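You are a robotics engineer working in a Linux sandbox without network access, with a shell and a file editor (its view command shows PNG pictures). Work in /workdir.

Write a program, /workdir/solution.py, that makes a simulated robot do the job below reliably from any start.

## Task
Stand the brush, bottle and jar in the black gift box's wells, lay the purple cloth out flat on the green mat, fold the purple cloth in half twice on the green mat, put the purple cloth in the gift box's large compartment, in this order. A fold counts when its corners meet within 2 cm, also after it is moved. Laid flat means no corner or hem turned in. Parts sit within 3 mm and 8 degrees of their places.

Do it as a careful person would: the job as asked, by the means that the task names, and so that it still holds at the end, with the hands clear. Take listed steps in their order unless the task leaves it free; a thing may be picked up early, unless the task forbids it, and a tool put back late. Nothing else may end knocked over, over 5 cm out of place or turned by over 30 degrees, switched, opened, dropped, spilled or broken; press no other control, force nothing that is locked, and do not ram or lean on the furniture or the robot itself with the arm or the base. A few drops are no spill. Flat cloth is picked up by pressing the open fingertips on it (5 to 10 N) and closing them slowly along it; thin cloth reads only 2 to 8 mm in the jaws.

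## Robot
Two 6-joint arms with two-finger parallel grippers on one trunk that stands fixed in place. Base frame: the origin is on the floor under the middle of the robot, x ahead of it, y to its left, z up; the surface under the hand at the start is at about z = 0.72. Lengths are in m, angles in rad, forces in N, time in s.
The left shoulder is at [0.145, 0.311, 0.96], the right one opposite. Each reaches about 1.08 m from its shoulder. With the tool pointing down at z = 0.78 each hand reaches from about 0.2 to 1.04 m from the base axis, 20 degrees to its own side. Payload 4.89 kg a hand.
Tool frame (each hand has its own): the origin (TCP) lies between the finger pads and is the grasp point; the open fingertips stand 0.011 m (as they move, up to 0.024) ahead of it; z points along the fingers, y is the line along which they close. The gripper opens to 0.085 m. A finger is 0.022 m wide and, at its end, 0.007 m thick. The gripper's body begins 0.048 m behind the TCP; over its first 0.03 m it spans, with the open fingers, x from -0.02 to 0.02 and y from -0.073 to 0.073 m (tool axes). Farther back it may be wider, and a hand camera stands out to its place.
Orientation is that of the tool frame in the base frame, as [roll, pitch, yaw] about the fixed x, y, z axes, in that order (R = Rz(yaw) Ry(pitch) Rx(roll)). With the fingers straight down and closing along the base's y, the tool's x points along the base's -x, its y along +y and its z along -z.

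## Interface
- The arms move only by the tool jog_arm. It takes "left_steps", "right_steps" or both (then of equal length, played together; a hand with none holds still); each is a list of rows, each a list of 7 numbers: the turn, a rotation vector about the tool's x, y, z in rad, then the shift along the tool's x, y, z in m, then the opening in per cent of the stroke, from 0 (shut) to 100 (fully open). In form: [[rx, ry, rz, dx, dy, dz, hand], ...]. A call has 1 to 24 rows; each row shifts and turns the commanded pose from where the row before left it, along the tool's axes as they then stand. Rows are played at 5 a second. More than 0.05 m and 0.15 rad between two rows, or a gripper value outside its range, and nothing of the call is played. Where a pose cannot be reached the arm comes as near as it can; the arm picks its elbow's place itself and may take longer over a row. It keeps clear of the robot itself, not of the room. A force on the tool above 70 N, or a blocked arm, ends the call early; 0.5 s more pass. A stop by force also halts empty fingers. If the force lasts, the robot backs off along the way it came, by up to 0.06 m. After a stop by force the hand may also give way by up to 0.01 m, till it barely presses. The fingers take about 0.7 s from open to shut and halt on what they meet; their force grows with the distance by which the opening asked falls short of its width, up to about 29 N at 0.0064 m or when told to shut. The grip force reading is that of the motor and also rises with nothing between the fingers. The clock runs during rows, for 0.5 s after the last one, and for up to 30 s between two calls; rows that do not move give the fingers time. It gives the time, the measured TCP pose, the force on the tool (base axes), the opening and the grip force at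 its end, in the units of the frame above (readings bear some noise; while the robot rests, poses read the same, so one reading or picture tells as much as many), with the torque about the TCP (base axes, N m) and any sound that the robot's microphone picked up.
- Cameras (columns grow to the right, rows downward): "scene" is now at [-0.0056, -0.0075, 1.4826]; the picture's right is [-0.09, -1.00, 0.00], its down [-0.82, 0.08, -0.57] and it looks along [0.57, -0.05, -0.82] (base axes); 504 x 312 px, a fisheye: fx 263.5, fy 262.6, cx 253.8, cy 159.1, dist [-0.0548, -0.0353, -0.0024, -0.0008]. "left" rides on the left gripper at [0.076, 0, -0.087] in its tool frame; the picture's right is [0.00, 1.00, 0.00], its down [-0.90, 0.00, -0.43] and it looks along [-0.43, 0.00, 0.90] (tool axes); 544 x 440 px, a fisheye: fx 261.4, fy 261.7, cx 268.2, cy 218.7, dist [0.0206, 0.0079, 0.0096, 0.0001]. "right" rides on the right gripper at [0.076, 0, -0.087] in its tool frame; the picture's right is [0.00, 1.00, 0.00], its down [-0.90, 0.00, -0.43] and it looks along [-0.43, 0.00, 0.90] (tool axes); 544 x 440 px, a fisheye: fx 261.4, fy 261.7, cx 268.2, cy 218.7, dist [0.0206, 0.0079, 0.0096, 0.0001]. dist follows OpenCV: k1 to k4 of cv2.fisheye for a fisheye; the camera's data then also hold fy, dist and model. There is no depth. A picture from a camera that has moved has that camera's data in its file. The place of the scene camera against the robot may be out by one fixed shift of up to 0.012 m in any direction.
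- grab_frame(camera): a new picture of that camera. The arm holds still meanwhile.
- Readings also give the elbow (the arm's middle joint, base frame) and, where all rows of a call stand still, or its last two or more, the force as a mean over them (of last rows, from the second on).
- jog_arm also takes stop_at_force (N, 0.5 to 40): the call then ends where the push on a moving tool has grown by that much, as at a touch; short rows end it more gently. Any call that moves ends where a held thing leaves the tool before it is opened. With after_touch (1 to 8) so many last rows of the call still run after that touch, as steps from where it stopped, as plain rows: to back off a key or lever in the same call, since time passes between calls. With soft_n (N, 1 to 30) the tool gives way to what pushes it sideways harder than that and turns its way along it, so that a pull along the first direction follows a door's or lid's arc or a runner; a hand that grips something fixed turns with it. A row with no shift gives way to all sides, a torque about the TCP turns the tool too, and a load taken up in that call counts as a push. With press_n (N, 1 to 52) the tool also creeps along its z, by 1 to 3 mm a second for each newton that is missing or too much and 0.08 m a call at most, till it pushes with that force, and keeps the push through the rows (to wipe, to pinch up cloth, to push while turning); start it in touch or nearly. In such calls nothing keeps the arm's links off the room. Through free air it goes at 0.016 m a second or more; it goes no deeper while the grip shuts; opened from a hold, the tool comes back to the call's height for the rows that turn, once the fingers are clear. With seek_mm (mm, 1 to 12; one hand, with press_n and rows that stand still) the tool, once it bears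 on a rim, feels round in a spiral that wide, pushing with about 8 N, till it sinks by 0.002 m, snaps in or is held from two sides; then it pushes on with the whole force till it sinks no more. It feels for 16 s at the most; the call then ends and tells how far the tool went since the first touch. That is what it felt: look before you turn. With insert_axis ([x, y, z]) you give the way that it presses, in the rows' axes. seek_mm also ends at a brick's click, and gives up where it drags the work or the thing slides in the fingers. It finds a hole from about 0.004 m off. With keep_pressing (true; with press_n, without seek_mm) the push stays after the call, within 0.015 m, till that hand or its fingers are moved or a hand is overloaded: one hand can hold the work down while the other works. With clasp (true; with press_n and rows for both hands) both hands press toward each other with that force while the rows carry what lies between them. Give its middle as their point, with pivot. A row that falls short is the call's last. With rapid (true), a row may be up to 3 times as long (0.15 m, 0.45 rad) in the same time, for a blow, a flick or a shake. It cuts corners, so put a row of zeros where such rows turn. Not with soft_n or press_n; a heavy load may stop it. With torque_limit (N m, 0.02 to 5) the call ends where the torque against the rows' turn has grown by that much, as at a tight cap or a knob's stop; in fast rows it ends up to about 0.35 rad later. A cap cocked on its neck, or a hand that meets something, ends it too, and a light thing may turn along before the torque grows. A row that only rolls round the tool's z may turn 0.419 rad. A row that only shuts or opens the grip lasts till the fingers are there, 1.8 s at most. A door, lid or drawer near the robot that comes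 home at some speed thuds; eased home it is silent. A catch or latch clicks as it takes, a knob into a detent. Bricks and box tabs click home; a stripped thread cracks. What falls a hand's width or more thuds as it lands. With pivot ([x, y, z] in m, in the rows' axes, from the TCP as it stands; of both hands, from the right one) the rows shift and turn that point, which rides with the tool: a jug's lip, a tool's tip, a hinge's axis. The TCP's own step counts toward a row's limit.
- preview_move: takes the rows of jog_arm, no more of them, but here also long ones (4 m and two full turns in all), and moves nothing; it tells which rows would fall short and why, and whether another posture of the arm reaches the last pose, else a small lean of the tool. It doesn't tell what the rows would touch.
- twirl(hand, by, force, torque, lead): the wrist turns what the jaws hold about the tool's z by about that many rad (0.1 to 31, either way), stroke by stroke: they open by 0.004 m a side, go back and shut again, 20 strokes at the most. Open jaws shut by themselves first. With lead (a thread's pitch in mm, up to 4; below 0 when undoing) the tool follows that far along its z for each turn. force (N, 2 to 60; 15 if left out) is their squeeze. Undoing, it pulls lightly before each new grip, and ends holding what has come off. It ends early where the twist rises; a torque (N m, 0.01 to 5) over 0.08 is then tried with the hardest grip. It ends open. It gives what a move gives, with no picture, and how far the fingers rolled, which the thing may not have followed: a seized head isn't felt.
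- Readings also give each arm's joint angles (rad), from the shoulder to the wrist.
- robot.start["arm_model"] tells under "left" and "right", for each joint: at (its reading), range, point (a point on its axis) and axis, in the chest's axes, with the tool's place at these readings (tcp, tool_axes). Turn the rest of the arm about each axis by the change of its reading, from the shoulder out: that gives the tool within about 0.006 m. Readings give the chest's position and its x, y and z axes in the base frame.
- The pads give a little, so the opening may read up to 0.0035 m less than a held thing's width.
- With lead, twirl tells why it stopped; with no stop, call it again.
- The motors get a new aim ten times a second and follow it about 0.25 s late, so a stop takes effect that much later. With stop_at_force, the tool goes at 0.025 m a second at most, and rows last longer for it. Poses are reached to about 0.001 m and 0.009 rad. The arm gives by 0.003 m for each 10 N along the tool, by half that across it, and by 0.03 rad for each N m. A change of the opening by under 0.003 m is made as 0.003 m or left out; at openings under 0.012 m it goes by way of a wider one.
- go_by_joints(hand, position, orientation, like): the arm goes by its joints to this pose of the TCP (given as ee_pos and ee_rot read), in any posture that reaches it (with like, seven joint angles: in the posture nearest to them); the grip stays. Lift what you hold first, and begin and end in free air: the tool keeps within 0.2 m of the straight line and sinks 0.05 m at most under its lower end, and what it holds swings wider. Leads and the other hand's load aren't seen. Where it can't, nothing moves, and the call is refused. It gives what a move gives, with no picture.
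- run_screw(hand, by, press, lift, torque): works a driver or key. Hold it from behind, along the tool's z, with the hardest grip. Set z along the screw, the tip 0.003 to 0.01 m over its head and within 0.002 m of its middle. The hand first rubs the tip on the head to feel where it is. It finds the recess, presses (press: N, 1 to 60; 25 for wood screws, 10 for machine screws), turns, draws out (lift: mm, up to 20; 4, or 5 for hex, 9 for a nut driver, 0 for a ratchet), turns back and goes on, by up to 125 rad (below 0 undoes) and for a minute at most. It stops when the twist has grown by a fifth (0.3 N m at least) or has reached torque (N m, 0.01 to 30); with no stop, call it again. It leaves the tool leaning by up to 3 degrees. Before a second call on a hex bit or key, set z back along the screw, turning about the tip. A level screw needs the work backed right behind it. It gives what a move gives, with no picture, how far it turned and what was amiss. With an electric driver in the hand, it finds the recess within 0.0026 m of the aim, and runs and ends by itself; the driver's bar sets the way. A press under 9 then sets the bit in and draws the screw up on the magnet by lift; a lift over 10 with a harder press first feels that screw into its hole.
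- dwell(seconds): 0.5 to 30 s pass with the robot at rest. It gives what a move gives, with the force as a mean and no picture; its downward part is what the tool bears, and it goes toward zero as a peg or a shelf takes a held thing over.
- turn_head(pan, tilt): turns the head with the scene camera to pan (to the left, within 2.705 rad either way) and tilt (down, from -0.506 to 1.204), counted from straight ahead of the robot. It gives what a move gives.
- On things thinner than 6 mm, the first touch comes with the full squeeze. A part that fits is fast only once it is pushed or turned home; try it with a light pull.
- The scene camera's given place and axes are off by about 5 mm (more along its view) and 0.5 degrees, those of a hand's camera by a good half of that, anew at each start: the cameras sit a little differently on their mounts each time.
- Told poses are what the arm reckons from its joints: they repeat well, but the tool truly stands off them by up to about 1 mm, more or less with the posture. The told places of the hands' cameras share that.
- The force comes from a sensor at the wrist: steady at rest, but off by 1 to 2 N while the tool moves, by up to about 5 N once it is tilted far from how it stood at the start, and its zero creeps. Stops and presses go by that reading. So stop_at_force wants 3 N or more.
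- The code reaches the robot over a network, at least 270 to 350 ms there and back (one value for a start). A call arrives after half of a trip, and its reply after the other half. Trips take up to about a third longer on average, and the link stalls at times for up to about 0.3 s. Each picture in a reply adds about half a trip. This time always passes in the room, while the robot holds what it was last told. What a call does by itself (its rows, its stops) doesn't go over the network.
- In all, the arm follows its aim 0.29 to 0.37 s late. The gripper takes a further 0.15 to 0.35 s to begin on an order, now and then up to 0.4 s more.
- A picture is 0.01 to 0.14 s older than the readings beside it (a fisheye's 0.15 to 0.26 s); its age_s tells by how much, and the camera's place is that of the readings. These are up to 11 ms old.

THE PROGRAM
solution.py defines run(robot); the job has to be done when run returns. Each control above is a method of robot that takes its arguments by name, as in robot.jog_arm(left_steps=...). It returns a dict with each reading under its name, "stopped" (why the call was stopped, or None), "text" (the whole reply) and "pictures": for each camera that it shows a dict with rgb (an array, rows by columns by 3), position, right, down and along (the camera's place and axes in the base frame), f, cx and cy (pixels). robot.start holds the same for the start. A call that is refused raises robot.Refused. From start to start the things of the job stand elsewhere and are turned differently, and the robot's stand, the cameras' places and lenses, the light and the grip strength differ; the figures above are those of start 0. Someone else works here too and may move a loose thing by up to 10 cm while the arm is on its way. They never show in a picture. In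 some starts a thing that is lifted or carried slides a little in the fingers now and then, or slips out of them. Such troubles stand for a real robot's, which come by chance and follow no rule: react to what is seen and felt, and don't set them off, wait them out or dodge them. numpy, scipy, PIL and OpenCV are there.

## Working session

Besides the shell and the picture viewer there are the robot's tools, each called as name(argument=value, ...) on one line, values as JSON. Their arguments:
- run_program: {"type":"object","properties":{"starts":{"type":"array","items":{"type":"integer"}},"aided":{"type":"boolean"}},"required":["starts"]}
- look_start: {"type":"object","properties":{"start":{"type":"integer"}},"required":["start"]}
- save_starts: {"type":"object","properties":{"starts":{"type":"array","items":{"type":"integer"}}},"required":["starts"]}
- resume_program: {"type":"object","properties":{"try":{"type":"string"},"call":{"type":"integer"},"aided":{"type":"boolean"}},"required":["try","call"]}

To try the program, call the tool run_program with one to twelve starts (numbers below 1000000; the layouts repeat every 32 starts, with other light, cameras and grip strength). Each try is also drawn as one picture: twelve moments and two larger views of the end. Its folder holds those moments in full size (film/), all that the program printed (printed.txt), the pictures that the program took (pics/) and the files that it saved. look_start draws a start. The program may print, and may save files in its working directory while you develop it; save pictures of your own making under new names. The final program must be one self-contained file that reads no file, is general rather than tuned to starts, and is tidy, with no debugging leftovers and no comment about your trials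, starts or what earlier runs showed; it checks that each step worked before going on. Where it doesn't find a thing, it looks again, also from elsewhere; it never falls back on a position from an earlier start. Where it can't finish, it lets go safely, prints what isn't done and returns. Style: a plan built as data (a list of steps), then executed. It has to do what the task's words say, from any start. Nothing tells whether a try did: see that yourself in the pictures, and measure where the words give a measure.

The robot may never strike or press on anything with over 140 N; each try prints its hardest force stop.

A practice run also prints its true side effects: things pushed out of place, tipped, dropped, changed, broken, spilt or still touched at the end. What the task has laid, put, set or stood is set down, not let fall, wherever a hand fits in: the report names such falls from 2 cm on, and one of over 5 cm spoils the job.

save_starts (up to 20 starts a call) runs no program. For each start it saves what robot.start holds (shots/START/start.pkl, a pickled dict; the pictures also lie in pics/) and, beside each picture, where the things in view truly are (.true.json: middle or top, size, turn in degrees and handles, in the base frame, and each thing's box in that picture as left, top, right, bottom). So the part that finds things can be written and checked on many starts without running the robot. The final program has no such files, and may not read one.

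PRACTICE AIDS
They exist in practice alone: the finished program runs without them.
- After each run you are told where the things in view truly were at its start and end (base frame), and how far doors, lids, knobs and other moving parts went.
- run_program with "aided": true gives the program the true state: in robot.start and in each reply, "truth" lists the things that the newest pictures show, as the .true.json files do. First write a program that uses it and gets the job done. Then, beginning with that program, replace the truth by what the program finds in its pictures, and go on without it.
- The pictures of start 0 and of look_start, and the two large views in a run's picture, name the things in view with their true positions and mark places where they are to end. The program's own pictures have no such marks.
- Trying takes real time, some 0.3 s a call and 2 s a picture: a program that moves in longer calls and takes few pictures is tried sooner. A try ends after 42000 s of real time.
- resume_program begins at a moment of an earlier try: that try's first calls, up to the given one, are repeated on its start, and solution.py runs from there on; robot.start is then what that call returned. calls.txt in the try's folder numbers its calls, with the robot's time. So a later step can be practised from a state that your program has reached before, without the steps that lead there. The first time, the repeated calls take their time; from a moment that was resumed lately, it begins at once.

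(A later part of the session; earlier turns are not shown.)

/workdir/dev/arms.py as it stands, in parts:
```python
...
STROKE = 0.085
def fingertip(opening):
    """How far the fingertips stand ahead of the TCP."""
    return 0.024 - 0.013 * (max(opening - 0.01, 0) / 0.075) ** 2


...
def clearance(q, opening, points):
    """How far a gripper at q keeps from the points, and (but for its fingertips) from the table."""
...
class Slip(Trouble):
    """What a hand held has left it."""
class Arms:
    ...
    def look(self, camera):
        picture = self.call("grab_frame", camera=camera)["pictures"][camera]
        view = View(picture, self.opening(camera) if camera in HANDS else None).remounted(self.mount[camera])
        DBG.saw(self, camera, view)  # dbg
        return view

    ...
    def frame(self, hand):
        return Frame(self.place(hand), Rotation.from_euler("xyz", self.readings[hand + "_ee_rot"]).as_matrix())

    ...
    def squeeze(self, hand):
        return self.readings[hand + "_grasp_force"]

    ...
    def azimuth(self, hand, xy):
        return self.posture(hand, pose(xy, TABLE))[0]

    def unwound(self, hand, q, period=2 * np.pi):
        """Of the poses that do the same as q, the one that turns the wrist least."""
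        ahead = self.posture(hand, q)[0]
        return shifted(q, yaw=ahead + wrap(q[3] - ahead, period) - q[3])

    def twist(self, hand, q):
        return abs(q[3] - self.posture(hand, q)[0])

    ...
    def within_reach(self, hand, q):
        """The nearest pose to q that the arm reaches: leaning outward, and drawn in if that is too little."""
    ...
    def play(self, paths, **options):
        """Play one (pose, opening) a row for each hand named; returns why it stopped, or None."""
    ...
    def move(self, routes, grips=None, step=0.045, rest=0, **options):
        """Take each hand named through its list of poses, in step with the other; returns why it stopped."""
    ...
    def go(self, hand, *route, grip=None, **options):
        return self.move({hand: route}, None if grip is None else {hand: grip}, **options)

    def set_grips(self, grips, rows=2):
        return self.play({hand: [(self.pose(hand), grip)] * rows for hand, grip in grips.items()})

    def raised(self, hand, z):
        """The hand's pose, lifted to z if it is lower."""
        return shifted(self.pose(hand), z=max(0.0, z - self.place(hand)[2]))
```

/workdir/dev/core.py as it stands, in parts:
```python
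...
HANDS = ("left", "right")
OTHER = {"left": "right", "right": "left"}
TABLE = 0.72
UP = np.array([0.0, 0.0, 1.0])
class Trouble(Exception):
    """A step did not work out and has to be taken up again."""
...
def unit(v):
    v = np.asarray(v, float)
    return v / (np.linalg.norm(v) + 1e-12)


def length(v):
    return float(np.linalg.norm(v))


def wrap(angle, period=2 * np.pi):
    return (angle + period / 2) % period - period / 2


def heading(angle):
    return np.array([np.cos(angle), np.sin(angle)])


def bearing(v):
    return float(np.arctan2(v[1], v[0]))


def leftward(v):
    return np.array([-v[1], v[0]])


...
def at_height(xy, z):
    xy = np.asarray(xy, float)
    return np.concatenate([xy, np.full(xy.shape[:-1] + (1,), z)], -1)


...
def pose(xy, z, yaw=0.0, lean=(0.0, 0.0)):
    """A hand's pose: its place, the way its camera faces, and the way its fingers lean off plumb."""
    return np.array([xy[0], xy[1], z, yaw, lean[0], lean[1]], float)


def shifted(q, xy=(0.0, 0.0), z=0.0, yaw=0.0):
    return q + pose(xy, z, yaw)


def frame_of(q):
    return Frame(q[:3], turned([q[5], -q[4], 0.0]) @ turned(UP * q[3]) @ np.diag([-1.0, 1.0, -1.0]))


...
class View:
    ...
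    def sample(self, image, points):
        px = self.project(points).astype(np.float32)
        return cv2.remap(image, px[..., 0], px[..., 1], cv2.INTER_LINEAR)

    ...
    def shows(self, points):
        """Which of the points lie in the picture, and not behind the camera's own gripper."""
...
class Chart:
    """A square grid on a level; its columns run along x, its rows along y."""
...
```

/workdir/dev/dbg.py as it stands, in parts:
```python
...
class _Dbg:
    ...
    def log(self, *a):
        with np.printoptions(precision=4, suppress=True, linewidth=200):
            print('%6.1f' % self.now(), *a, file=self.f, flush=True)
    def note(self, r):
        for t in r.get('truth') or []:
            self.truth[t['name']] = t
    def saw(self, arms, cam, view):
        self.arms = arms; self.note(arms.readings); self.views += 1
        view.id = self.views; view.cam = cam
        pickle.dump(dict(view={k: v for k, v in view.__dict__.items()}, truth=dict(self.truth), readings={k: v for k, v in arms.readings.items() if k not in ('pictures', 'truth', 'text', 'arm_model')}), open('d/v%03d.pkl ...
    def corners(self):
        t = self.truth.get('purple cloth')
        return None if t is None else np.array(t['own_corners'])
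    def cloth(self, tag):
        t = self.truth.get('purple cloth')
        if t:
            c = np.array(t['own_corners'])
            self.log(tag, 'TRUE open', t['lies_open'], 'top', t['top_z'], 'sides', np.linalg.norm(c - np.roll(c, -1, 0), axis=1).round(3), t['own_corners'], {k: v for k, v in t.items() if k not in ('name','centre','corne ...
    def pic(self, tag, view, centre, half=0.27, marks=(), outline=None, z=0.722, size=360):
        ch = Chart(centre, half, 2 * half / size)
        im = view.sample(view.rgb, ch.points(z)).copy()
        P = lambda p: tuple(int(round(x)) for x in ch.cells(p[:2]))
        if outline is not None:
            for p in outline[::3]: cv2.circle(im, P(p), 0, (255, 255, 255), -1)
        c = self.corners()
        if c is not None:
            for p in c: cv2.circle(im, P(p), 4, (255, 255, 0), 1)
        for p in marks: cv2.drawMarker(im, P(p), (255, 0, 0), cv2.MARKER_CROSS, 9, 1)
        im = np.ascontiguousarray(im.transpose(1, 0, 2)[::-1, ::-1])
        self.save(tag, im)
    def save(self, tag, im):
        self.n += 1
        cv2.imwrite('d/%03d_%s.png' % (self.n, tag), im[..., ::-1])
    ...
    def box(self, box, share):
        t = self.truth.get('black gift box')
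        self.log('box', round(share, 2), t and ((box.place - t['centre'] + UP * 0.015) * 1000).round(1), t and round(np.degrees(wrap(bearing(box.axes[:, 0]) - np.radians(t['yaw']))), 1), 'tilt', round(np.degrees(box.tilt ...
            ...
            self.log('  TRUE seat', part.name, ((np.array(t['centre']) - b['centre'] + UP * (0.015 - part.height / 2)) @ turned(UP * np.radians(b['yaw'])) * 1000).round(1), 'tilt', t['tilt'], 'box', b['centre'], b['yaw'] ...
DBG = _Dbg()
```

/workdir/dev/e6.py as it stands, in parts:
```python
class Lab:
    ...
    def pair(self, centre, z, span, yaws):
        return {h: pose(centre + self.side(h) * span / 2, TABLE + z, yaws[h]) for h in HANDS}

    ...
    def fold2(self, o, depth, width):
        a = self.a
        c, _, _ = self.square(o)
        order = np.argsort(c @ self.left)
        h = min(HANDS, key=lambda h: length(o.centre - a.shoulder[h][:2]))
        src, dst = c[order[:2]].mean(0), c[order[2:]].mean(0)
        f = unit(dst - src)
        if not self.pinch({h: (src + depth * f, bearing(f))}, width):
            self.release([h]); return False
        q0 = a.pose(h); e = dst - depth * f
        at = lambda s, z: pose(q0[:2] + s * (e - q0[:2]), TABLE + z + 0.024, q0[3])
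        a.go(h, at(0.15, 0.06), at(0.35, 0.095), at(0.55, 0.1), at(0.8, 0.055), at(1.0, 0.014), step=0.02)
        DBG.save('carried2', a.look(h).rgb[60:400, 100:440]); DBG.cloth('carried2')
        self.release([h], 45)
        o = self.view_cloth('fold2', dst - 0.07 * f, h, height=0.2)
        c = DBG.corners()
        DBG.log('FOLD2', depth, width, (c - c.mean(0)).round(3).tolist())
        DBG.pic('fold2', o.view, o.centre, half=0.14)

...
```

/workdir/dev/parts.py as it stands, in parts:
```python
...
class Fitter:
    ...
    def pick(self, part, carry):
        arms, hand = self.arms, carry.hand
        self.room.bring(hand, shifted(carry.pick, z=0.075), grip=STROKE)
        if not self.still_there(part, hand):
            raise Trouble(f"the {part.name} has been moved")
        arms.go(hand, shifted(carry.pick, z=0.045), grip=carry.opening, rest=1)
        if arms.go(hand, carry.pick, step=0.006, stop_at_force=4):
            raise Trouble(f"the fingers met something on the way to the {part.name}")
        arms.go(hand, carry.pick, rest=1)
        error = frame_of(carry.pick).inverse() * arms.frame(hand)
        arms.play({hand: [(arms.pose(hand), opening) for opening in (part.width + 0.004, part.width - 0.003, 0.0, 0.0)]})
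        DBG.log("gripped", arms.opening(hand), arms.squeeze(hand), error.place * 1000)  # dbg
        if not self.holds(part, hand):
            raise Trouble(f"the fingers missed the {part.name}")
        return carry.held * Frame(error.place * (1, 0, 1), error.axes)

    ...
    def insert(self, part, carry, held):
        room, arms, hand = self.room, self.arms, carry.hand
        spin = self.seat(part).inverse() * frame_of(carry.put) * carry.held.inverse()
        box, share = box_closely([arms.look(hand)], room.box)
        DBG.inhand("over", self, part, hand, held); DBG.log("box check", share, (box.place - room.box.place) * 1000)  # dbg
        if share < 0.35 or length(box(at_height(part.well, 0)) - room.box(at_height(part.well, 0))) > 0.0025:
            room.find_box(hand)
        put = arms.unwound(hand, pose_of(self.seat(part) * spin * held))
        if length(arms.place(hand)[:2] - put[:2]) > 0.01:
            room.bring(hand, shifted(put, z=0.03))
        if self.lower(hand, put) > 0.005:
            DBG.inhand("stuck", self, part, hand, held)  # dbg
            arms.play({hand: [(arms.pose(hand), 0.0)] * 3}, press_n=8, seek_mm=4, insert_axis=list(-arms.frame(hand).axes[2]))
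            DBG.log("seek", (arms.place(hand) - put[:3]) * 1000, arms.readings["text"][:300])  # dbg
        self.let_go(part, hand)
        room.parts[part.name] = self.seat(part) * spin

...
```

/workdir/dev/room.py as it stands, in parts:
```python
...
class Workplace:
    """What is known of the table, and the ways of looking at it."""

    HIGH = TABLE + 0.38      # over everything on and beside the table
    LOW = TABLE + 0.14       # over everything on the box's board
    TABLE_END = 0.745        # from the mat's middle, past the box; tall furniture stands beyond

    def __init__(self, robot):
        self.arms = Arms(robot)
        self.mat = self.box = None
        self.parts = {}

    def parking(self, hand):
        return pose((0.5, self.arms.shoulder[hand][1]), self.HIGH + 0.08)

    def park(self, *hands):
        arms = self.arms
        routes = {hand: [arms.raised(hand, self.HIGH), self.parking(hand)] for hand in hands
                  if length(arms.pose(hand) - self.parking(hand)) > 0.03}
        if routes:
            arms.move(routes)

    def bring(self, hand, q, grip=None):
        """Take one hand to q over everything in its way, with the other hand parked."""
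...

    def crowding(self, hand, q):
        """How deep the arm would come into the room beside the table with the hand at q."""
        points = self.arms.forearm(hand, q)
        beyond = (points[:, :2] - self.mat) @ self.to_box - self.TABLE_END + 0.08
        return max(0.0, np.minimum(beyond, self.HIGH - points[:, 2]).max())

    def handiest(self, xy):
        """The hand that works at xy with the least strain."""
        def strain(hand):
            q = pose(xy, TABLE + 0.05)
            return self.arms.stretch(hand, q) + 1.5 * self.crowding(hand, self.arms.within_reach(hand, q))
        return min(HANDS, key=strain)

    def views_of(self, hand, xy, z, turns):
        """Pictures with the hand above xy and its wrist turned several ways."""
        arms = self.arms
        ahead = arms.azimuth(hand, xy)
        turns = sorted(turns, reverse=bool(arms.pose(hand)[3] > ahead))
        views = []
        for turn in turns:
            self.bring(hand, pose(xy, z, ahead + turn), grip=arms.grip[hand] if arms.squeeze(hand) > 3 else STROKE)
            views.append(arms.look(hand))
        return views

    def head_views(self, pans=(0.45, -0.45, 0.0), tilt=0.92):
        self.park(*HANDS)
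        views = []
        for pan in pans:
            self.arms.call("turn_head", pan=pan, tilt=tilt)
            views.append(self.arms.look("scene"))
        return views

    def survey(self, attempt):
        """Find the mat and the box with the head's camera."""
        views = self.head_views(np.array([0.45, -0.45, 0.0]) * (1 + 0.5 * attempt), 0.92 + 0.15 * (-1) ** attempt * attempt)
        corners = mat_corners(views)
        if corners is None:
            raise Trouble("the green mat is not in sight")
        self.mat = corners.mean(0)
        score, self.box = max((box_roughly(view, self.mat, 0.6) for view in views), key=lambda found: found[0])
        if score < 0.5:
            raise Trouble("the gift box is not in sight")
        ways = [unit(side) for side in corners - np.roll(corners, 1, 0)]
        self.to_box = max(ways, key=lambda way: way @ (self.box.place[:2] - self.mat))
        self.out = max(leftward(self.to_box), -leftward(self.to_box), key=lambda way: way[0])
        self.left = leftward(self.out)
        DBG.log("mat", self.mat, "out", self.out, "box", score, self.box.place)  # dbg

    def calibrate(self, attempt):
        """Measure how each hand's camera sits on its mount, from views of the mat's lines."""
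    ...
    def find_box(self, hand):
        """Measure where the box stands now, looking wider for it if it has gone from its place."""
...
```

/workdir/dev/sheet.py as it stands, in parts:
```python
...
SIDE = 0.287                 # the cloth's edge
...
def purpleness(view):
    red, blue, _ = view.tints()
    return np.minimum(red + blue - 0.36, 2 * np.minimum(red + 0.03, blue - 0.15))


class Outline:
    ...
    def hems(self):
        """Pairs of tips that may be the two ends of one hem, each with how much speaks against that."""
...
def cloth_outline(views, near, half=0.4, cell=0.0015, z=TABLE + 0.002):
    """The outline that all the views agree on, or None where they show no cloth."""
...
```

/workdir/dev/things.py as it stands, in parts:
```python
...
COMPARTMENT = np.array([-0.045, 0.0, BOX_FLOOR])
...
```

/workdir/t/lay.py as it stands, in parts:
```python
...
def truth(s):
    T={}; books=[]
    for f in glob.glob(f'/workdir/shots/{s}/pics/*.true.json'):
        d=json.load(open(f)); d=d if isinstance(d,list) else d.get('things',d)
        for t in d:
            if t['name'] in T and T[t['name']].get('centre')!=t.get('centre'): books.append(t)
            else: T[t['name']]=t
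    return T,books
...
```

```bash
cd /workdir && python - <<'EOF'
s=open('dev/room.py').read()
a=s.index("    def park(self, *hands):"); b=s.index("    def crowding")
s=s[:a]+'''    def bring(self, poses, grip=None, staying=()):
        """Take hands to their poses over everything in the way; park any other that is not `staying`."""
        arms, routes = self.arms, {}
        for hand in HANDS:
            now, q = arms.pose(hand), poses.get(hand, self.parking(hand))
            if hand in poses or hand not in staying and length(now - q) > 0.03:
                high = length(now[:2] - q[:2]) > 0.33 or now[2] > self.HIGH
                z = max(q[2], self.HIGH if high else self.LOW)
                routes[hand] = [arms.raised(hand, z), shifted(q, z=z - q[2]), q]
        if routes:
            arms.move(routes, None if grip is None else dict.fromkeys(poses, grip), rest=2)

    def park(self):
        self.bring({})

'''+s[b:]
s=s.replace("self.bring(hand, pose(xy, z, ahead + turn), grip=arms.grip[hand] if arms.squeeze(hand) > 3 else STROKE)","self.bring({hand: pose(xy, z, ahead + turn)}, arms.grip[hand] if arms.squeeze(hand) > 3 else STROKE)")
s=s.replace("self.park(*HANDS)","self.park()")
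open('dev/room.py','w').write(s)
s=open('dev/parts.py').read()
s=s.replace("self.room.bring(hand, shifted(carry.pick, z=0.075), grip=STROKE)","self.room.bring({hand: shifted(carry.pick, z=0.075)}, STROKE)").replace("room.bring(hand, shifted(put, z=0.03))","room.bring({hand: shifted(put, z=0.03)})")
open('dev/parts.py','w').write(s)
s=open('dev/dbg.py').read()
s=s.replace("ch = Chart(centre, half, 2 * half / size)\n        im = view.sample(view.rgb, ch.points(z)).copy()","ch = Chart(centre, half, 2 * half / size, z)\n        im = view.sample(view.rgb, ch.points).copy()")
s=s.replace("        view.id = self.views; view.cam = cam\n","        view.id = self.views; view.cam = cam; self.last = view\n")
s=s.replace("DBG = _Dbg()",'''    def state(self, tag, room, outline=None, half=0.22, marks=()):
        """true corners in the table's frame (out, to_box, height), mm"""
        t = self.truth.get('purple cloth')
        if t:
            c = np.array(t['own_corners']); r = np.c_[(c[:, :2] - room.mat) @ room.out, (c[:, :2] - room.mat) @ room.to_box, c[:, 2] - TABLE]
            self.log(tag, 'v', self.views, 'open', t['lies_open'], 'top', round((t['top_z'] - TABLE) * 1000), 'sides', (np.linalg.norm(c - np.roll(c, -1, 0), axis=1) * 1000).round().astype(int), (r * 1000).round().astype(int).tolist())
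        if outline is not None:
            self.log('     seen', round(outline.share, 2), (outline.sides * 1000).round().astype(int), 'gaps', (outline.gaps * 1000).round().astype(int))
            self.pic(tag, self.last, outline.centre, half, marks, None)
    def held(self, tag, arms, hands, way, pic=False):
        """true corners against the fingertips (along way, leftward, up), mm"""
        v = arms.look(hands[0]); arms.look('scene'); c = self.corners()
        for h in hands:
            d = c - arms.frame(h)(UP * 0.024); near = np.argsort(np.linalg.norm(d, axis=1))[:1 if len(hands) == 2 else 4]
            self.log('    ', tag, h, 'opening', arms.opening(h), (np.c_[d[near, :2] @ way, d[near, :2] @ leftward(way), d[near, 2]] * 1000).round().astype(int).tolist())
        if pic: self.save(tag, v.rgb[60:400, 100:440])
DBG = _Dbg()
START = int(os.getcwd().split('start')[-1]) if 'start' in os.getcwd() else 0''')
open('dev/dbg.py','w').write(s)
EOF
cat > dev/pinch.py <<'EOF'

# ---------------------------------------------------------------- hands on the cloth

def hands_apart(first, second):
    """How far apart two hands keep, with their cameras and wrists."""
    points = np.array([(0, 0, 0), (0, 0.04, -0.06), (0, -0.04, -0.06), (0.08, 0, -0.1), (0, 0, -0.15), (0, 0, -0.25)])
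    return np.linalg.norm(frame_of(first)(points)[:, None] - frame_of(second)(points), axis=2).min()


class Pincher:
    """Looks at the cloth, pinches it up, carries it and lets it go."""

    def __init__(self, room):
        self.room, self.arms = room, room.arms
        self.seen_at = None

    def watch(self, hand, xy, height=0.33, turns=(0.0,), z=TABLE + 0.002):
        """The cloth's outline as one hand's camera shows it from above xy, or None."""
        room, arms, views = self.room, self.arms, []
        for turn in turns:
            yaw = arms.azimuth(hand, xy) + turn
            over = pose(xy + heading(yaw) * (0.066 - 0.12 * height), TABLE + height, yaw)
            room.bring({hand: over}, STROKE, staying=[each for each in HANDS if self.holds(each)])
            views.append(arms.look(hand))
        return cloth_outline(views, xy, z=z)

    def find(self, near=None, **how):
        """The whole outline of the cloth, which lies free; looked for ever further afield."""
        room, xy = self.room, self.seen_at if near is None else near
        elsewhere = [room.spot(room.middle + out, along) for along in (-0.3, 0.05, 0.4) for out in (0.1, -0.12)]
        if xy is None:
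            outline = cloth_outline(room.head_views(), room.mat, 0.8, 0.004)
            xy = elsewhere.pop(0) if outline is None else outline.centre
        for _ in range(10):
            outline = self.watch(room.handiest(xy), xy, **how)
            if outline is not None and not outline.cut_off:
                self.seen_at = outline.centre
                return outline
            if outline is not None:
                xy, how["height"] = outline.centre, min(how.get("height", 0.33) + 0.05, 0.45)
            elif elsewhere:
                xy, how["height"] = elsewhere.pop(0), 0.38
        raise Trouble("the purple cloth is not in sight")

    def holds(self, hand):
        return self.arms.grip[hand] == 0 and self.arms.opening(hand) > 0.001 and self.arms.squeeze(hand) > 3

    def tips_at(self, xy, height, yaw, lean, opening):
        """The pose with the fingertips over xy, the lowest of them `height` above the table."""
        axes = frame_of(pose(xy, 0, yaw, lean)).axes
        rise = np.abs(axes[2, :2]) @ (0.011, opening / 2 + 0.007)
        place = at_height(xy, TABLE + height + rise) - axes[:, 2] * fingertip(opening)
        return pose(place, place[2], yaw, lean)

    def reaching(self, hand, xy, height, yaw, opening=0.0):
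        """The same, leaning outward as far as the arm needs it."""
        way = unit(xy - self.arms.shoulder[hand][:2])
        for lean in np.arange(0, 1.2, 0.02):
            q = self.tips_at(xy, height, yaw, way * lean, opening)
            if self.arms.stretch(hand, q) <= 0:
                break
        return q

    def pinch_poses(self, hand, xy, closing, opening, height):
        """The ways to set both fingertips down round xy, closing about along `closing`, each with its cost."""
        arms, obstacles = self.arms, self.room.obstacles()
        for swing, side in itertools.product((0.0, -0.2, 0.2, -0.4, 0.4, -0.7, 0.7), (-1, 1)):
            yaw = arms.unwound(hand, pose(xy, TABLE, bearing(closing) + swing + side * np.pi / 2))[3]
            way = heading(yaw) * np.sign(heading(yaw) @ (xy - arms.shoulder[hand][:2]))
            for lean in np.arange(0, 0.8, 0.04):
                q = self.tips_at(xy, height, yaw, way * lean, opening)
                if arms.stretch(hand, shifted(q, z=0.015)) <= 0:
                    free = clearance(q, opening, obstacles)
                    if free > 0 and arms.twist(hand, q) < arms.ROLL - 0.1:
                        yield 2 * abs(swing) + lean + 0.15 * arms.twist(hand, q) + 50 * max(0.01 - free, 0), q
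                    break

    def best_pinch(self, spots, opening, height=0.0):
        """The best poses for the hands named, each at its (place, closing way), or None."""
        options = [list(self.pinch_poses(hand, *spots[hand], opening, height)) for hand in spots]
        others = [self.arms.pose(hand) for hand in HANDS if hand not in spots and self.holds(hand)]
        best = (np.inf, None)
        for choice in itertools.product(*options):
            poses = [q for _, q in choice]
            apart = hands_apart(*poses, *others) if len(poses + others) == 2 else 1.0
            cost = sum(cost for cost, _ in choice) + 12 * max(0.17 - apart, 0)
            if apart > 0.1 and cost < best[0]:
                best = (cost, dict(zip(spots, poses)))
        return best[1]

    def still_there(self, hand, outline, xy):
        """Whether the hand's camera shows the cloth round xy where the outline has it."""
        view, chart = self.arms.look(hand), Chart(xy, 0.07, 0.005, TABLE + 0.003)
        depth = outline.depth(chart.points[..., :2].reshape(-1, 2)).reshape(chart.size, -1)
        telling = view.shows(chart.points) & (np.abs(depth) > 0.007)
        wrong = ((view.sample(purpleness(view), chart.points) > 0) != (depth > 0))[telling]
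        DBG.log("     still there", wrong.sum(), telling.sum())  # dbg
        return wrong.sum() <= 0.05 * telling.sum() + 3

    def touch_down(self, hand, force=4):
        arms = self.arms
        arms.go(hand, shifted(arms.pose(hand), z=-0.03), step=0.008, stop_at_force=force)
        return arms.pose(hand)

    def pinch(self, spots, opening=0.038, press=7, outline=None, roll=0.0):
        """Press the open fingertips on the cloth, close them along it and lift a little; True if all hands hold."""
        arms, poses = self.arms, self.best_pinch(spots, opening)
        if poses is None:
            DBG.log("     no pinch pose")  # dbg
            return False
        poses = {h: q + pose((0, 0), 0, 0, spots[h][1] * roll) for h, q in poses.items()}
        self.room.bring({hand: shifted(q, z=0.07) for hand, q in poses.items()}, STROKE if outline else opening,
                        staying=[hand for hand in HANDS if self.holds(hand)])
        if outline and not all(self.still_there(hand, outline, spots[hand][0]) for hand in poses):
            raise Trouble("the purple cloth has been moved")
        arms.move({hand: [shifted(q, z=0.03), shifted(q, z=0.015)] for hand, q in poses.items()}, dict.fromkeys(poses, opening), rest=1)
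        for hand in poses:
            q = self.touch_down(hand)
            closing = [(shifted(q, z=0.0003 * row), gap) for row, gap in enumerate(np.linspace(opening, 0, 7))]
            arms.play({hand: closing + closing[-1:]}, press_n=press)
            DBG.log("     pinch", hand, q[2:].round(3), arms.opening(hand))  # dbg
        try:
            arms.move({hand: [shifted(arms.pose(hand), z=0.015)] for hand in poses}, step=0.008, rest=1)
        except Slip:
            return False
        DBG.log("     holds", [arms.opening(hand) for hand in poses])  # dbg
        return all(self.holds(hand) for hand in poses)

    def carry(self, legs, **options):
        """Take the hands through legs of {hand: pose}, and see that they still hold the cloth."""
        self.arms.move({hand: [leg[hand] for leg in legs] for hand in legs[0]}, **options)
        if not all(self.holds(hand) for hand in legs[0]):
            raise Slip("the purple cloth slipped from the fingers")

    def shake(self, hands):
        arms, swing = self.arms, 0.09 * self.room.out
        arms.play({hand: [(arms.within_reach(hand, shifted(arms.pose(hand), -swing * k)), 0.0) for k in (1, 0, 1, 0, 0)]
                   for hand in hands}, rapid=True)

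    def let_go(self, hands, opening=0.04):
        arms = self.arms
        arms.set_grips(dict.fromkeys(hands, opening))
        arms.move({hand: [shifted(arms.pose(hand), z=0.05)] for hand in hands})

    def unpinch(self, hand, outward, opening=0.045, press=4):
        """Open the fingers while they press, which draws the pinched ridge flat again."""
        q = self.touch_down(hand, 3)
        self.arms.play({hand: [(shifted(q, outward * gap / 2), gap) for gap in np.linspace(0.012, opening, 6)]}, press_n=press)
EOF
cat > dev/cloth.py <<'EOF'

# ---------------------------------------------------------------- laying out, folding and stowing the cloth

class Launderer:
    """Lays the cloth flat on the mat, folds it twice and puts it in the box."""

    def __init__(self, room):
        self.room, self.arms, self.hands = room, room.arms, Pincher(room)

    def free_toward_box(self, near, far):
        """How far toward the box the strip of table between two distances out is free."""
        room = self.room
        points = room.obstacles()[:, :2] - room.mat
        return (points @ room.to_box)[(near < points @ room.out) & (points @ room.out < far)].min(initial=0.22)

    def goal(self):
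        """Where on the mat the cloth's middle is to lie: clear of the box, and handy for both arms."""
        room = self.room
        along = min(self.free_toward_box(-0.25, 0.25) - 0.19, -room.mat @ room.to_box)
        return room.spot(np.clip(room.middle, -0.04, 0.04), np.clip(along, -0.06, 0.02))

    def take_tip(self, hand, tip):
        return any(self.hands.pinch({hand: (tip.place + depth * tip.inward, tip.inward)}, opening)
                   for depth, opening in ((0.026, 0.038), (0.034, 0.051)))

    def abreast(self, xy, span, height, yaws):
        """Both hands side by side, the one on the box's side over xy."""
        room = self.room
        return {hand: self.hands.reaching(hand, xy - room.to_box * span * (hand != room.box_hand), height, yaws[hand])
                for hand in HANDS}

    def stretch(self, xy, height):
        """Lift the cloth with both hands and draw it just taut; returns the hands' distance and their yaws."""
        room, arms = self.room, self.arms
        between = arms.place("left")[:2] - arms.place("right")[:2]
        turn = wrap(bearing(room.left) - bearing(between))
        yaws = {hand: arms.pose(hand)[3] + turn for hand in HANDS}
        span = length(between) - 0.005
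        self.hands.carry([{hand: shifted(arms.pose(hand), z=0.12) for hand in HANDS}, self.abreast(xy, span, height, yaws)])
        free = OTHER[room.box_hand]
        self.hands.carry([{free: self.abreast(xy, min(span + 0.15, 0.43), height, yaws)[free]}], step=0.006, stop_at_force=3.5)
        taut = length(arms.frame("left")(UP * 0.024) - arms.frame("right")(UP * 0.024))
        DBG.log("     span", round(span, 3), round(taut, 3))  # dbg
        return taut, yaws

    def trail(self, hand):
        """Let the cloth hang from one hand and draw it out on the table, away from the box."""
        room, arms, out = self.room, self.arms, self.room.middle - 0.05
        start, yaw = self.free_toward_box(out - 0.08, out + 0.08) - 0.06, arms.pose(hand)[3]

        def at(back, height):
            return {hand: self.hands.reaching(hand, room.spot(out, start - back), height, yaw)}
        self.hands.carry([{hand: arms.raised(hand, TABLE + 0.3)}, at(0.15, 0.47)])
        self.hands.shake([hand])
        self.hands.carry([at(0.0, 0.39), at(0.13, 0.28), at(0.38, 0.04), at(0.45, 0.016)])

    def spread(self):
        """Stretch the cloth between both hands, shake it and lay it down toward the robot."""
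        room, middle = self.room, self.room.middle
        lane = self.free_toward_box(middle - 0.25, middle + 0.28) - 0.07
        span, yaws = self.stretch(room.spot(middle, lane), 0.38)

        def at(out, height):
            return self.abreast(room.spot(middle + out, lane), span - 0.012, height, yaws)
        self.hands.carry([at(0.03, 0.38)])
        self.hands.shake(HANDS)
        self.hands.carry([at(0.21, 0.3), at(0.11, 0.2), at(-0.11, 0.03), at(-0.16, 0.012)])

    def open_out(self, outline):
        """Work from a heap toward a cloth with one free hem: by turns, a hand takes the corner that trails."""
        room, arms, hands = self.room, self.arms, self.hands
        holder, picker = room.box_hand, OTHER[room.box_hand]
        tip = max(outline.tips(), key=lambda tip: length(tip.place - outline.centre) - 0.05 * abs(tip.angle - 1.4))
        DBG.state("heap", room, outline, marks=[tip.place])  # dbg
        if not self.take_tip(picker, tip):
            return
        self.trail(picker)
        grip = arms.place(picker)[:2]
        hands.seen_at = grip + 0.2 * room.to_box
        outline = hands.watch(holder, grip + 0.3 * room.to_box, 0.28)
        if outline is None:
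            return
        tips = sorted(outline.tips(2.6), key=lambda tip: -length(tip.place - grip))
        shoulders = [tip for tip in tips if length(tip.place - tips[0].place) > 0.04
                     and length(tip.place - grip) > 0.72 * length(tips[0].place - grip)]
        DBG.state("kite", room, outline, marks=[(shoulders + tips)[0].place])  # dbg
        if not any(self.take_tip(holder, tip) for tip in shoulders[:1] + tips[:1]):
            return
        for turn in range(3):
            self.spread()
            hands.seen_at = (arms.place("left") + arms.place("right"))[:2] / 2 + 0.14 * room.out
            hands.let_go([picker])
            outline = hands.watch(picker, hands.seen_at - 0.07 * room.to_box)
            if outline is None:
                return
            tip = max(outline.tips(), key=lambda tip: tip.place @ room.out)
            DBG.state("laid", room, outline, marks=[tip.place])  # dbg
            if self.best_hem(outline) or not hands.holds(holder) or turn == 2 or turn == 1 and outline.share < 0.45 \
                    or not self.take_tip(picker, tip):
                return

    def lead(self, ends):
        """The way out or in, whichever a hem faces more."""
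        return self.room.out * np.sign(leftward(ends[0].place - ends[1].place) @ self.room.out)

    def best_hem(self, outline):
        """The two corners by which the cloth is best laid out, or None if no hem lies free."""
        room, found = self.room, []
        for doubt, ends in outline.hems() if outline.share > 0.55 else []:
            if doubt < 2.2 * (outline.share - 0.3):
                askew = abs(unit(ends[1].place - ends[0].place) @ room.out)
                off_mat = room.middle < 0 and self.lead(ends) @ room.out < 0
                found.append((doubt + 0.5 * askew + 0.6 * off_mat, ends))
        return min(found, key=lambda each: each[0])[1] if found else None

    def lay_by(self, outline, ends):
        """Lift the cloth by the two corners of a hem and draw it out on the mat, that hem ahead."""
        room, hands, lead = self.room, self.hands, self.lead(ends)
        held = dict(zip(("right", "left") if lead @ room.out > 0 else ("left", "right"), ends))
        DBG.state("hem", room, outline, marks=[end.place for end in ends])  # dbg
        if not hands.pinch({hand: (end.place + 0.026 * end.inward, end.inward) for hand, end in held.items()}, outline=outline):
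            return
        centre = self.goal()
        if room.middle < 0 and lead @ room.out < 0:
            centre = centre + room.out * (room.middle - (centre - room.mat) @ room.out)
        hands.seen_at = centre
        finish = centre + lead * (SIDE / 2 - 0.028)
        span, yaws = self.stretch(finish - lead * 0.3 + room.to_box * 0.115, 0.32)

        def at(back, height):
            return self.abreast(finish - lead * back + room.to_box * (span / 2 - 0.003), span - 0.006, height, yaws)
        hands.carry([at(0.33, 0.29), at(0.25, 0.21), at(0.06, 0.03), at(0.0, 0.006)], step=0.03)
        if V["unpinch"]:
            for hand in HANDS:
                hands.unpinch(hand, unit(lead + room.left * (1 if hand == "left" else -1)))
        hands.let_go(HANDS, 0.045)

    def smooth(self, outline):
        """Stroke the corners flat, along the diagonals."""
        room, arms, hands, centre = self.room, self.arms, self.hands, outline.corners.mean(0)
        for first in (0, 1):
            ends = dict(zip(("right", "left"), sorted(outline.corners[first::2], key=lambda corner: corner @ room.left)))
            ways = {hand: unit(ends[hand] - centre) for hand in HANDS}
            yaws = {hand: min((arms.unwound(hand, pose(ends[hand], TABLE, bearing(ways[hand]) + side * np.pi / 2))
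                               for side in (-1, 1)), key=lambda q: arms.twist(hand, q))[3] for hand in HANDS}

            def at(hand, back, height):
                return hands.reaching(hand, ends[hand] - ways[hand] * back, height, yaws[hand])
            room.bring({hand: at(hand, 0.085, 0.05) for hand in HANDS}, 0.0)
            arms.move({hand: [at(hand, 0.085, 0.012)] for hand in HANDS})
            level = {hand: hands.touch_down(hand, 3)[2] - at(hand, 0.085, 0.0)[2] for hand in HANDS}
            paths = {hand: [(at(hand, back, level[hand]), 0.0) for back in np.linspace(0.078, -0.008, 13)] for hand in HANDS}
            try:
                arms.play(paths, press_n=V["iron"]) if V["iron"] else arms.play(paths)
            except Trouble as t:
                DBG.log("iron", t); arms.play(paths)
            DBG.log("     ironed", level, [arms.readings[h + "_force"] for h in HANDS])
            arms.move({hand: [shifted(arms.pose(hand), z=0.05)] for hand in HANDS})

    def on_mat(self, outline):
        offsets = outline.points - self.room.mat
        return np.abs(offsets @ self.room.out).max() < 0.21 and np.abs(offsets @ self.room.to_box).max() < 0.22

    def lay_flat(self):
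        hands, room = self.hands, self.room
        laid, smoothed, best = 0, 0, 0.0
        for _ in range(14):
            if DBG.now() > V["cap"]: raise SystemExit  # dbg
            outline = hands.find()
            square = outline.share > 0.9 and self.on_mat(outline) and laid
            if square and smoothed and outline.gaps.max() < 0.016 and outline.sides.min() > SIDE - 0.014:
                DBG.state("flat", room, outline, 0.18)  # dbg
                return outline
            try:
                if square and not smoothed:
                    DBG.state("rough", room, outline, 0.18)  # dbg
                    self.smooth(outline)
                    smoothed = 1
                elif self.best_hem(outline) and (laid < 2 or outline.share > min(best + 0.03, 0.85)):
                    best = outline.share
                    self.lay_by(outline, self.best_hem(outline))
                    laid, smoothed = laid + 1, 0
                else:
                    self.open_out(outline)
                    laid, smoothed = 0, 0
            except Trouble as trouble:
                DBG.log("TROUBLE", trouble)  # dbg
            self.put_down()
        raise Trouble("the purple cloth does not come flat")

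    def put_down(self):
        """Lower whatever the hands still hold of the cloth to the table, and let go."""
        arms, hands = self.arms, self.hands
        holding = [hand for hand in HANDS if hands.holds(hand)]
        if holding:
            hands.seen_at = arms.place(holding[0])[:2] if arms.place(holding[0])[2] > TABLE + 0.1 else hands.seen_at
            arms.move({hand: [hands.reaching(hand, arms.place(hand)[:2], 0.03, arms.pose(hand)[3])] for hand in holding
                       if arms.place(hand)[2] > TABLE + 0.07} or {holding[0]: [arms.pose(holding[0])]})
        shut = [hand for hand in HANDS if arms.grip[hand] == 0]
        if shut:
            hands.let_go(shut)

    def turn_over(self, ends, peak, last):
        """Carry the pinched hem over in an arc; `ends` gives each hand's goal."""
        arms, hands = self.arms, self.hands
        starts = {hand: (arms.frame(hand)(UP * 0.024)[:2], arms.pose(hand)[3]) for hand in ends}
        arc = ((0.15, 0.06, 0.0), (0.35, 0.95 * peak, 0.0), (0.55, peak, 0.0), (0.8, 0.055, 0.0), (1.0, last, 0.03))
        hands.carry([{hand: hands.reaching(hand, xy + share * (ends[hand] - xy), height, yaw, opening)
                      for hand, (xy, yaw) in starts.items()} for share, height, opening in arc], step=0.02)

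    def fold_once(self, outline):
        room, hands = self.room, self.hands
        near, far = np.split(outline.corners[np.argsort(outline.corners @ room.out)], 2)
        near, far = (dict(zip(("right", "left"), pair[np.argsort(pair @ room.left)])) for pair in (near, far))
        way = unit(sum(far.values()) - sum(near.values()))
        inward = {"left": -leftward(way), "right": leftward(way)}
        depth, side, opening, short = V["fold1"]
        if not hands.pinch({hand: (near[hand] + depth * way + side * inward[hand], way) for hand in HANDS}, opening, outline=outline):
            raise Trouble("the fingers missed the cloth's corners")
        DBG.held("pinched1", self.arms, HANDS, way)  # dbg
        self.turn_over({hand: far[hand] - short * way + side * inward[hand] for hand in HANDS}, 0.1, 0.01)
        DBG.held("carried1", self.arms, HANDS, way)  # dbg
        hands.let_go(HANDS, 0.038)
        outline = hands.find(sum(far.values()) / 2 - way * SIDE / 4, height=0.26, turns=(-1.2, 1.2))
        DBG.log("far", {h: ((far[h] - room.mat) @ np.c_[room.out, room.to_box] * 1000).round() for h in HANDS}); DBG.state("fold1", room, outline, 0.18)  # dbg
        return outline

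    def fold_again(self, outline):
        room, arms, hands = self.room, self.arms, self.hands
        source, goal = (pair.mean(0) for pair in np.split(outline.corners[np.argsort(outline.corners @ room.to_box)], 2))
        way, hand = unit(goal - source), OTHER[room.box_hand]
        for depth, opening, press, roll in V["fold2"]:
            held = hands.pinch({hand: (source + depth * way, way)}, opening, press, roll=roll)
            if held:
                arms.go(hand, shifted(arms.pose(hand), 0.01 * way, 0.02))
            DBG.log("fold2 pinch", depth, opening, press, roll); DBG.held("pinched2", arms, [hand], way, True)  # dbg
            if held and arms.opening(hand) > 0.0034:
                break
            arms.go(hand, hands.reaching(hand, source + depth * way, 0.015, arms.pose(hand)[3]))
            hands.unpinch(hand, 0 * way, opening)
            hands.let_go([hand], opening)
            outline = hands.find(height=0.26)
            DBG.state("again", room, outline, 0.18)  # dbg
            source, goal = (pair.mean(0) for pair in np.split(outline.corners[np.argsort(outline.corners @ room.to_box)], 2))
        else:
            raise Trouble("the fingers do not get both layers")
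        self.turn_over({hand: goal - way * (depth + opening / 2)}, 0.1, 0.014)
        DBG.held("carried2", arms, [hand], way)  # dbg
        hands.let_go([hand], 0.038)
        outline = hands.find(goal - way * SIDE / 4, height=0.22, turns=(-1.2, 1.2), z=TABLE + 0.005)
        DBG.log("goal", ((goal - room.mat) @ np.c_[room.out, room.to_box] * 1000).round()); DBG.state("fold2", room, outline, 0.12)  # dbg
        return outline

    def stow(self, outline):
        room, arms, hands = self.room, self.arms, self.hands
        home, centre = room.box(COMPARTMENT), outline.corners.mean(0)
        hand = min(HANDS, key=lambda hand: max(arms.stretch(hand, pose(xy, TABLE + 0.05)) for xy in (home, centre)))
        room.find_box(hand)
        home = room.box(COMPARTMENT)
        order = np.argsort(outline.corners @ room.to_box)
        for where, depth, opening, press, roll in V["stow"]:
            edge = {"open": outline.corners[order[2:]].mean(0), "spine": outline.corners[order[:2]].mean(0),
                    "corner": max(outline.corners, key=lambda c: c @ (room.out + room.to_box))}[where]
            way, reach = unit(edge - centre), length(edge - centre)
            held = hands.pinch({hand: (edge - depth * way, -way)}, opening, press, roll=roll)
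            if held:
                arms.go(hand, shifted(arms.pose(hand), -0.01 * way, 0.025))
            DBG.log("stow pinch", where, depth, opening, press, roll); DBG.held("pinched3", arms, [hand], way, True)  # dbg
            if held and arms.opening(hand) > 0.0066:
                break
            arms.go(hand, hands.reaching(hand, edge - depth * way, 0.015, arms.pose(hand)[3]))
            hands.unpinch(hand, 0 * way, opening)
            hands.let_go([hand], opening)
            outline = hands.find(height=0.22)
            centre, order = outline.corners.mean(0), np.argsort(outline.corners @ room.to_box)
            DBG.state("again", room, outline, 0.12)  # dbg
        else:
            raise Trouble("the fingers do not get all layers")
        over = depth + opening / 2
        hang, yaw, obstacles, options = 2 * reach - over, arms.pose(hand)[3], room.obstacles(), []
        for quarter in range(4):
            lead = heading(bearing(room.box.axes[:, 0]) + quarter * np.pi / 2 + np.pi / 4 * (where == "corner"))
            finish = home[:2] + lead * (reach - over)
            q = hands.reaching(hand, finish, home[2] - TABLE + 0.012, 0.0, 0.03)
            turned_yaw = arms.unwound(hand, shifted(q, yaw=yaw + bearing(lead) - bearing(way)))[3]
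            q = hands.reaching(hand, finish, home[2] - TABLE + 0.012, turned_yaw, 0.03)
            options.append((2 * length(q[4:]) + 0.2 * arms.twist(hand, q) + 100 * max(0.012 - clearance(q, 0.04, obstacles), 0), lead, finish, turned_yaw))
        _, lead, finish, turned_yaw = min(options, key=lambda each: each[0])
        floor, start = home[2] - TABLE, finish - lead * (hang + 0.008)
        here = arms.frame(hand)(UP * 0.024)[:2]
        hands.carry([{hand: hands.reaching(hand, here - way * hang * 0.6, hang, yaw)},
                     {hand: hands.reaching(hand, here - way * hang * 0.6, hang + 0.13, yaw)},
                     {hand: hands.reaching(hand, start, hang + 0.13, turned_yaw)}], step=0.025, rest=2)
        DBG.held("hanging", arms, [hand], lead, True)  # dbg
        arc = [{hand: hands.reaching(hand, start + lead * (hang + 0.008) * np.sin(angle), floor + 0.012 + hang * np.cos(angle), turned_yaw, 0.03)}
               for angle in np.linspace(0, np.pi / 2, 7)]
        hands.carry(arc, step=0.015)
        hands.let_go([hand], 0.038)
        outline = hands.find(home[:2], height=0.24, turns=(-1.2, 1.2), z=home[2] + 0.005)
        DBG.log("home", ((home[:2] - room.mat) @ np.c_[room.out, room.to_box] * 1000).round(), "off lead/left", ((outline.corners.mean(0) - home[:2]) @ np.c_[lead, leftward(lead)] * 1000).round()); DBG.state("stowed", room, outline, 0.13)  # dbg
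EOF
python - <<'EOF'
s=open('/workdir/dev/room.py').read()
s=s.replace("""        self.left = leftward(self.out)
""","""        self.left = leftward(self.out)
        self.box_hand = "left" if self.to_box @ self.left > 0 else "right"
        self.middle = self.HANDY - self.mat @ self.out
""")
s=s.replace("""    def parking(self, hand):""","""    def spot(self, out, along):
        \"\"\"The place so far out from the mat's middle, and so far along toward the box.\"\"\"
        return self.mat + out * self.out + along * self.to_box

    def parking(self, hand):""")
s=s.replace("""    TABLE_END = 0.745 ""","""    HANDY = 0.55             # how far ahead of the robot both hands work best
    TABLE_END = 0.745 """)
open('/workdir/dev/room.py','w').write(s)
EOF
cat > dev/e9.py <<'EOF'

ORDER = [4, 8, 9, 10, 13, 16, 19, 20, 21, 25, 27, 31]
K = ORDER.index(START) if START in ORDER else 0
F2 = [(0.022, 0.038, 7, 0.0), (0.032, 0.038, 10, 0.0), (0.014, 0.038, 10, 0.0), (0.016, 0.038, 10, 0.1)]
ST = [("open", 0.018, 0.045, 10, 0.0), ("corner", 0.028, 0.045, 10, 0.0), ("spine", 0.016, 0.045, 10, 0.0)]
V = dict(unpinch=K % 2, iron=[4, 4, 0, 0][K % 4], cap=400, fold1=[(0.010, 0.015, 0.028, 0.013), (0.010, 0.022, 0.028, 0.016), (0.018, 0.018, 0.034, 0.028)][K % 3],
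         fold2=(F2 + F2)[K % 4:K % 4 + 3], stow=(ST + ST)[K // 4:K // 4 + 3])


def run(robot):
    room = Workplace(robot); DBG.arms = room.arms; DBG.note(robot.start); L = Launderer(room)
    DBG.log(V)
    try:
        room.survey(0); room.calibrate(0)
        o = L.lay_flat()
        o = L.fold_once(o)
        o = L.fold_again(o)
        L.stow(o)
    except (Trouble, SystemExit) as t:
        DBG.log('TROUBLE', t); L.put_down()
    except Exception:
        DBG.log(traceback.format_exc()); print('crash')
    DBG.log('real', time.time() - DBG.t0)
EOF
cat > dev/mk.sh <<'EOF'
#!/bin/sh
cd /workdir && cat dev/core.py dev/dbg.py dev/things.py dev/sheet.py dev/arms.py dev/room.py dev/parts.py dev/pinch.py dev/cloth.py dev/$1.py > solution.py && python -m pyflakes solution.py 2>/dev/null | head; python -c "import ast;ast.parse(open('/workdir/solution.py').read())"
EOF
chmod +x dev/mk.sh; dev/mk.sh e9; cat t/p1.py | head -40
```

```text
import sys,time; sys.path.insert(0,'/workdir/t')
from lay import *
globals().update(load('core','things','arms','room','parts'))
np.set_printoptions(precision=2,suppress=True,linewidth=200,floatmode='fixed',sign=' ')
class R: pass
for s in map(int,sys.argv[1:]):
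    T,_=truth(s); r=R(); r.start=pickle.load(open(f'/workdir/shots/{s}/start.pkl','rb'))
    room=Workplace(r); F=Fitter(room); b=T['black gift box']
    room.box=Frame(np.array(b['centre'])-UP*0.015,turned(UP*np.radians(b['yaw']))); room.mat=np.array(T['green mat']['top'][:2])
    room.to_box=max([heading(np.radians(T['green mat']['yaw'])+k*np.pi/2) for k in range(4)],key=lambda w:w@(room.box.place[:2]-room.mat))
    room.out=max(leftward(room.to_box),-leftward(room.to_box),key=lambda w:w[0]); room.left=leftward(room.out)
    N={'brush': 'velvet brush', 'bottle': 'cleaner bottle', 'jar': 'stylus gel jar'}
    for p in PARTS:
        t=T.get(N[p.name])
        if t:
            ax=turned(UP*np.radians(t['yaw'])) if t['tilt']<45 else turned(UP*np.radians(t['yaw']-90))@turned([0,np.pi/2,0])
            room.parts[p.name]=Frame(np.array(t['centre'])-ax[:,2]*p.height/2,ax)
    print(f'{s:2d}',end=' '); t0=time.time()
    for p in PARTS:
        if p.name not in room.parts: continue
        for k in range(4):
            c,home=F.plan(p)
            if c is None: print('NONE',end=' '); break
            print(f"{c.hand[0]}{'' if home else '*'} {c.cost:.2f} lean {length(c.pick[4:]):.2f}/{length(c.put[4:]):.2f} cr {room.crowding(c.hand,c.pick):.2f}/{room.crowding(c.hand,c.put):.2f}",end=', ')
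            room.parts[p.name]=frame_of(c.put)*c.held.inverse()
            if home: break
        print('|',end=' ')
    print(f'{time.time()-t0:.0f}s')
```

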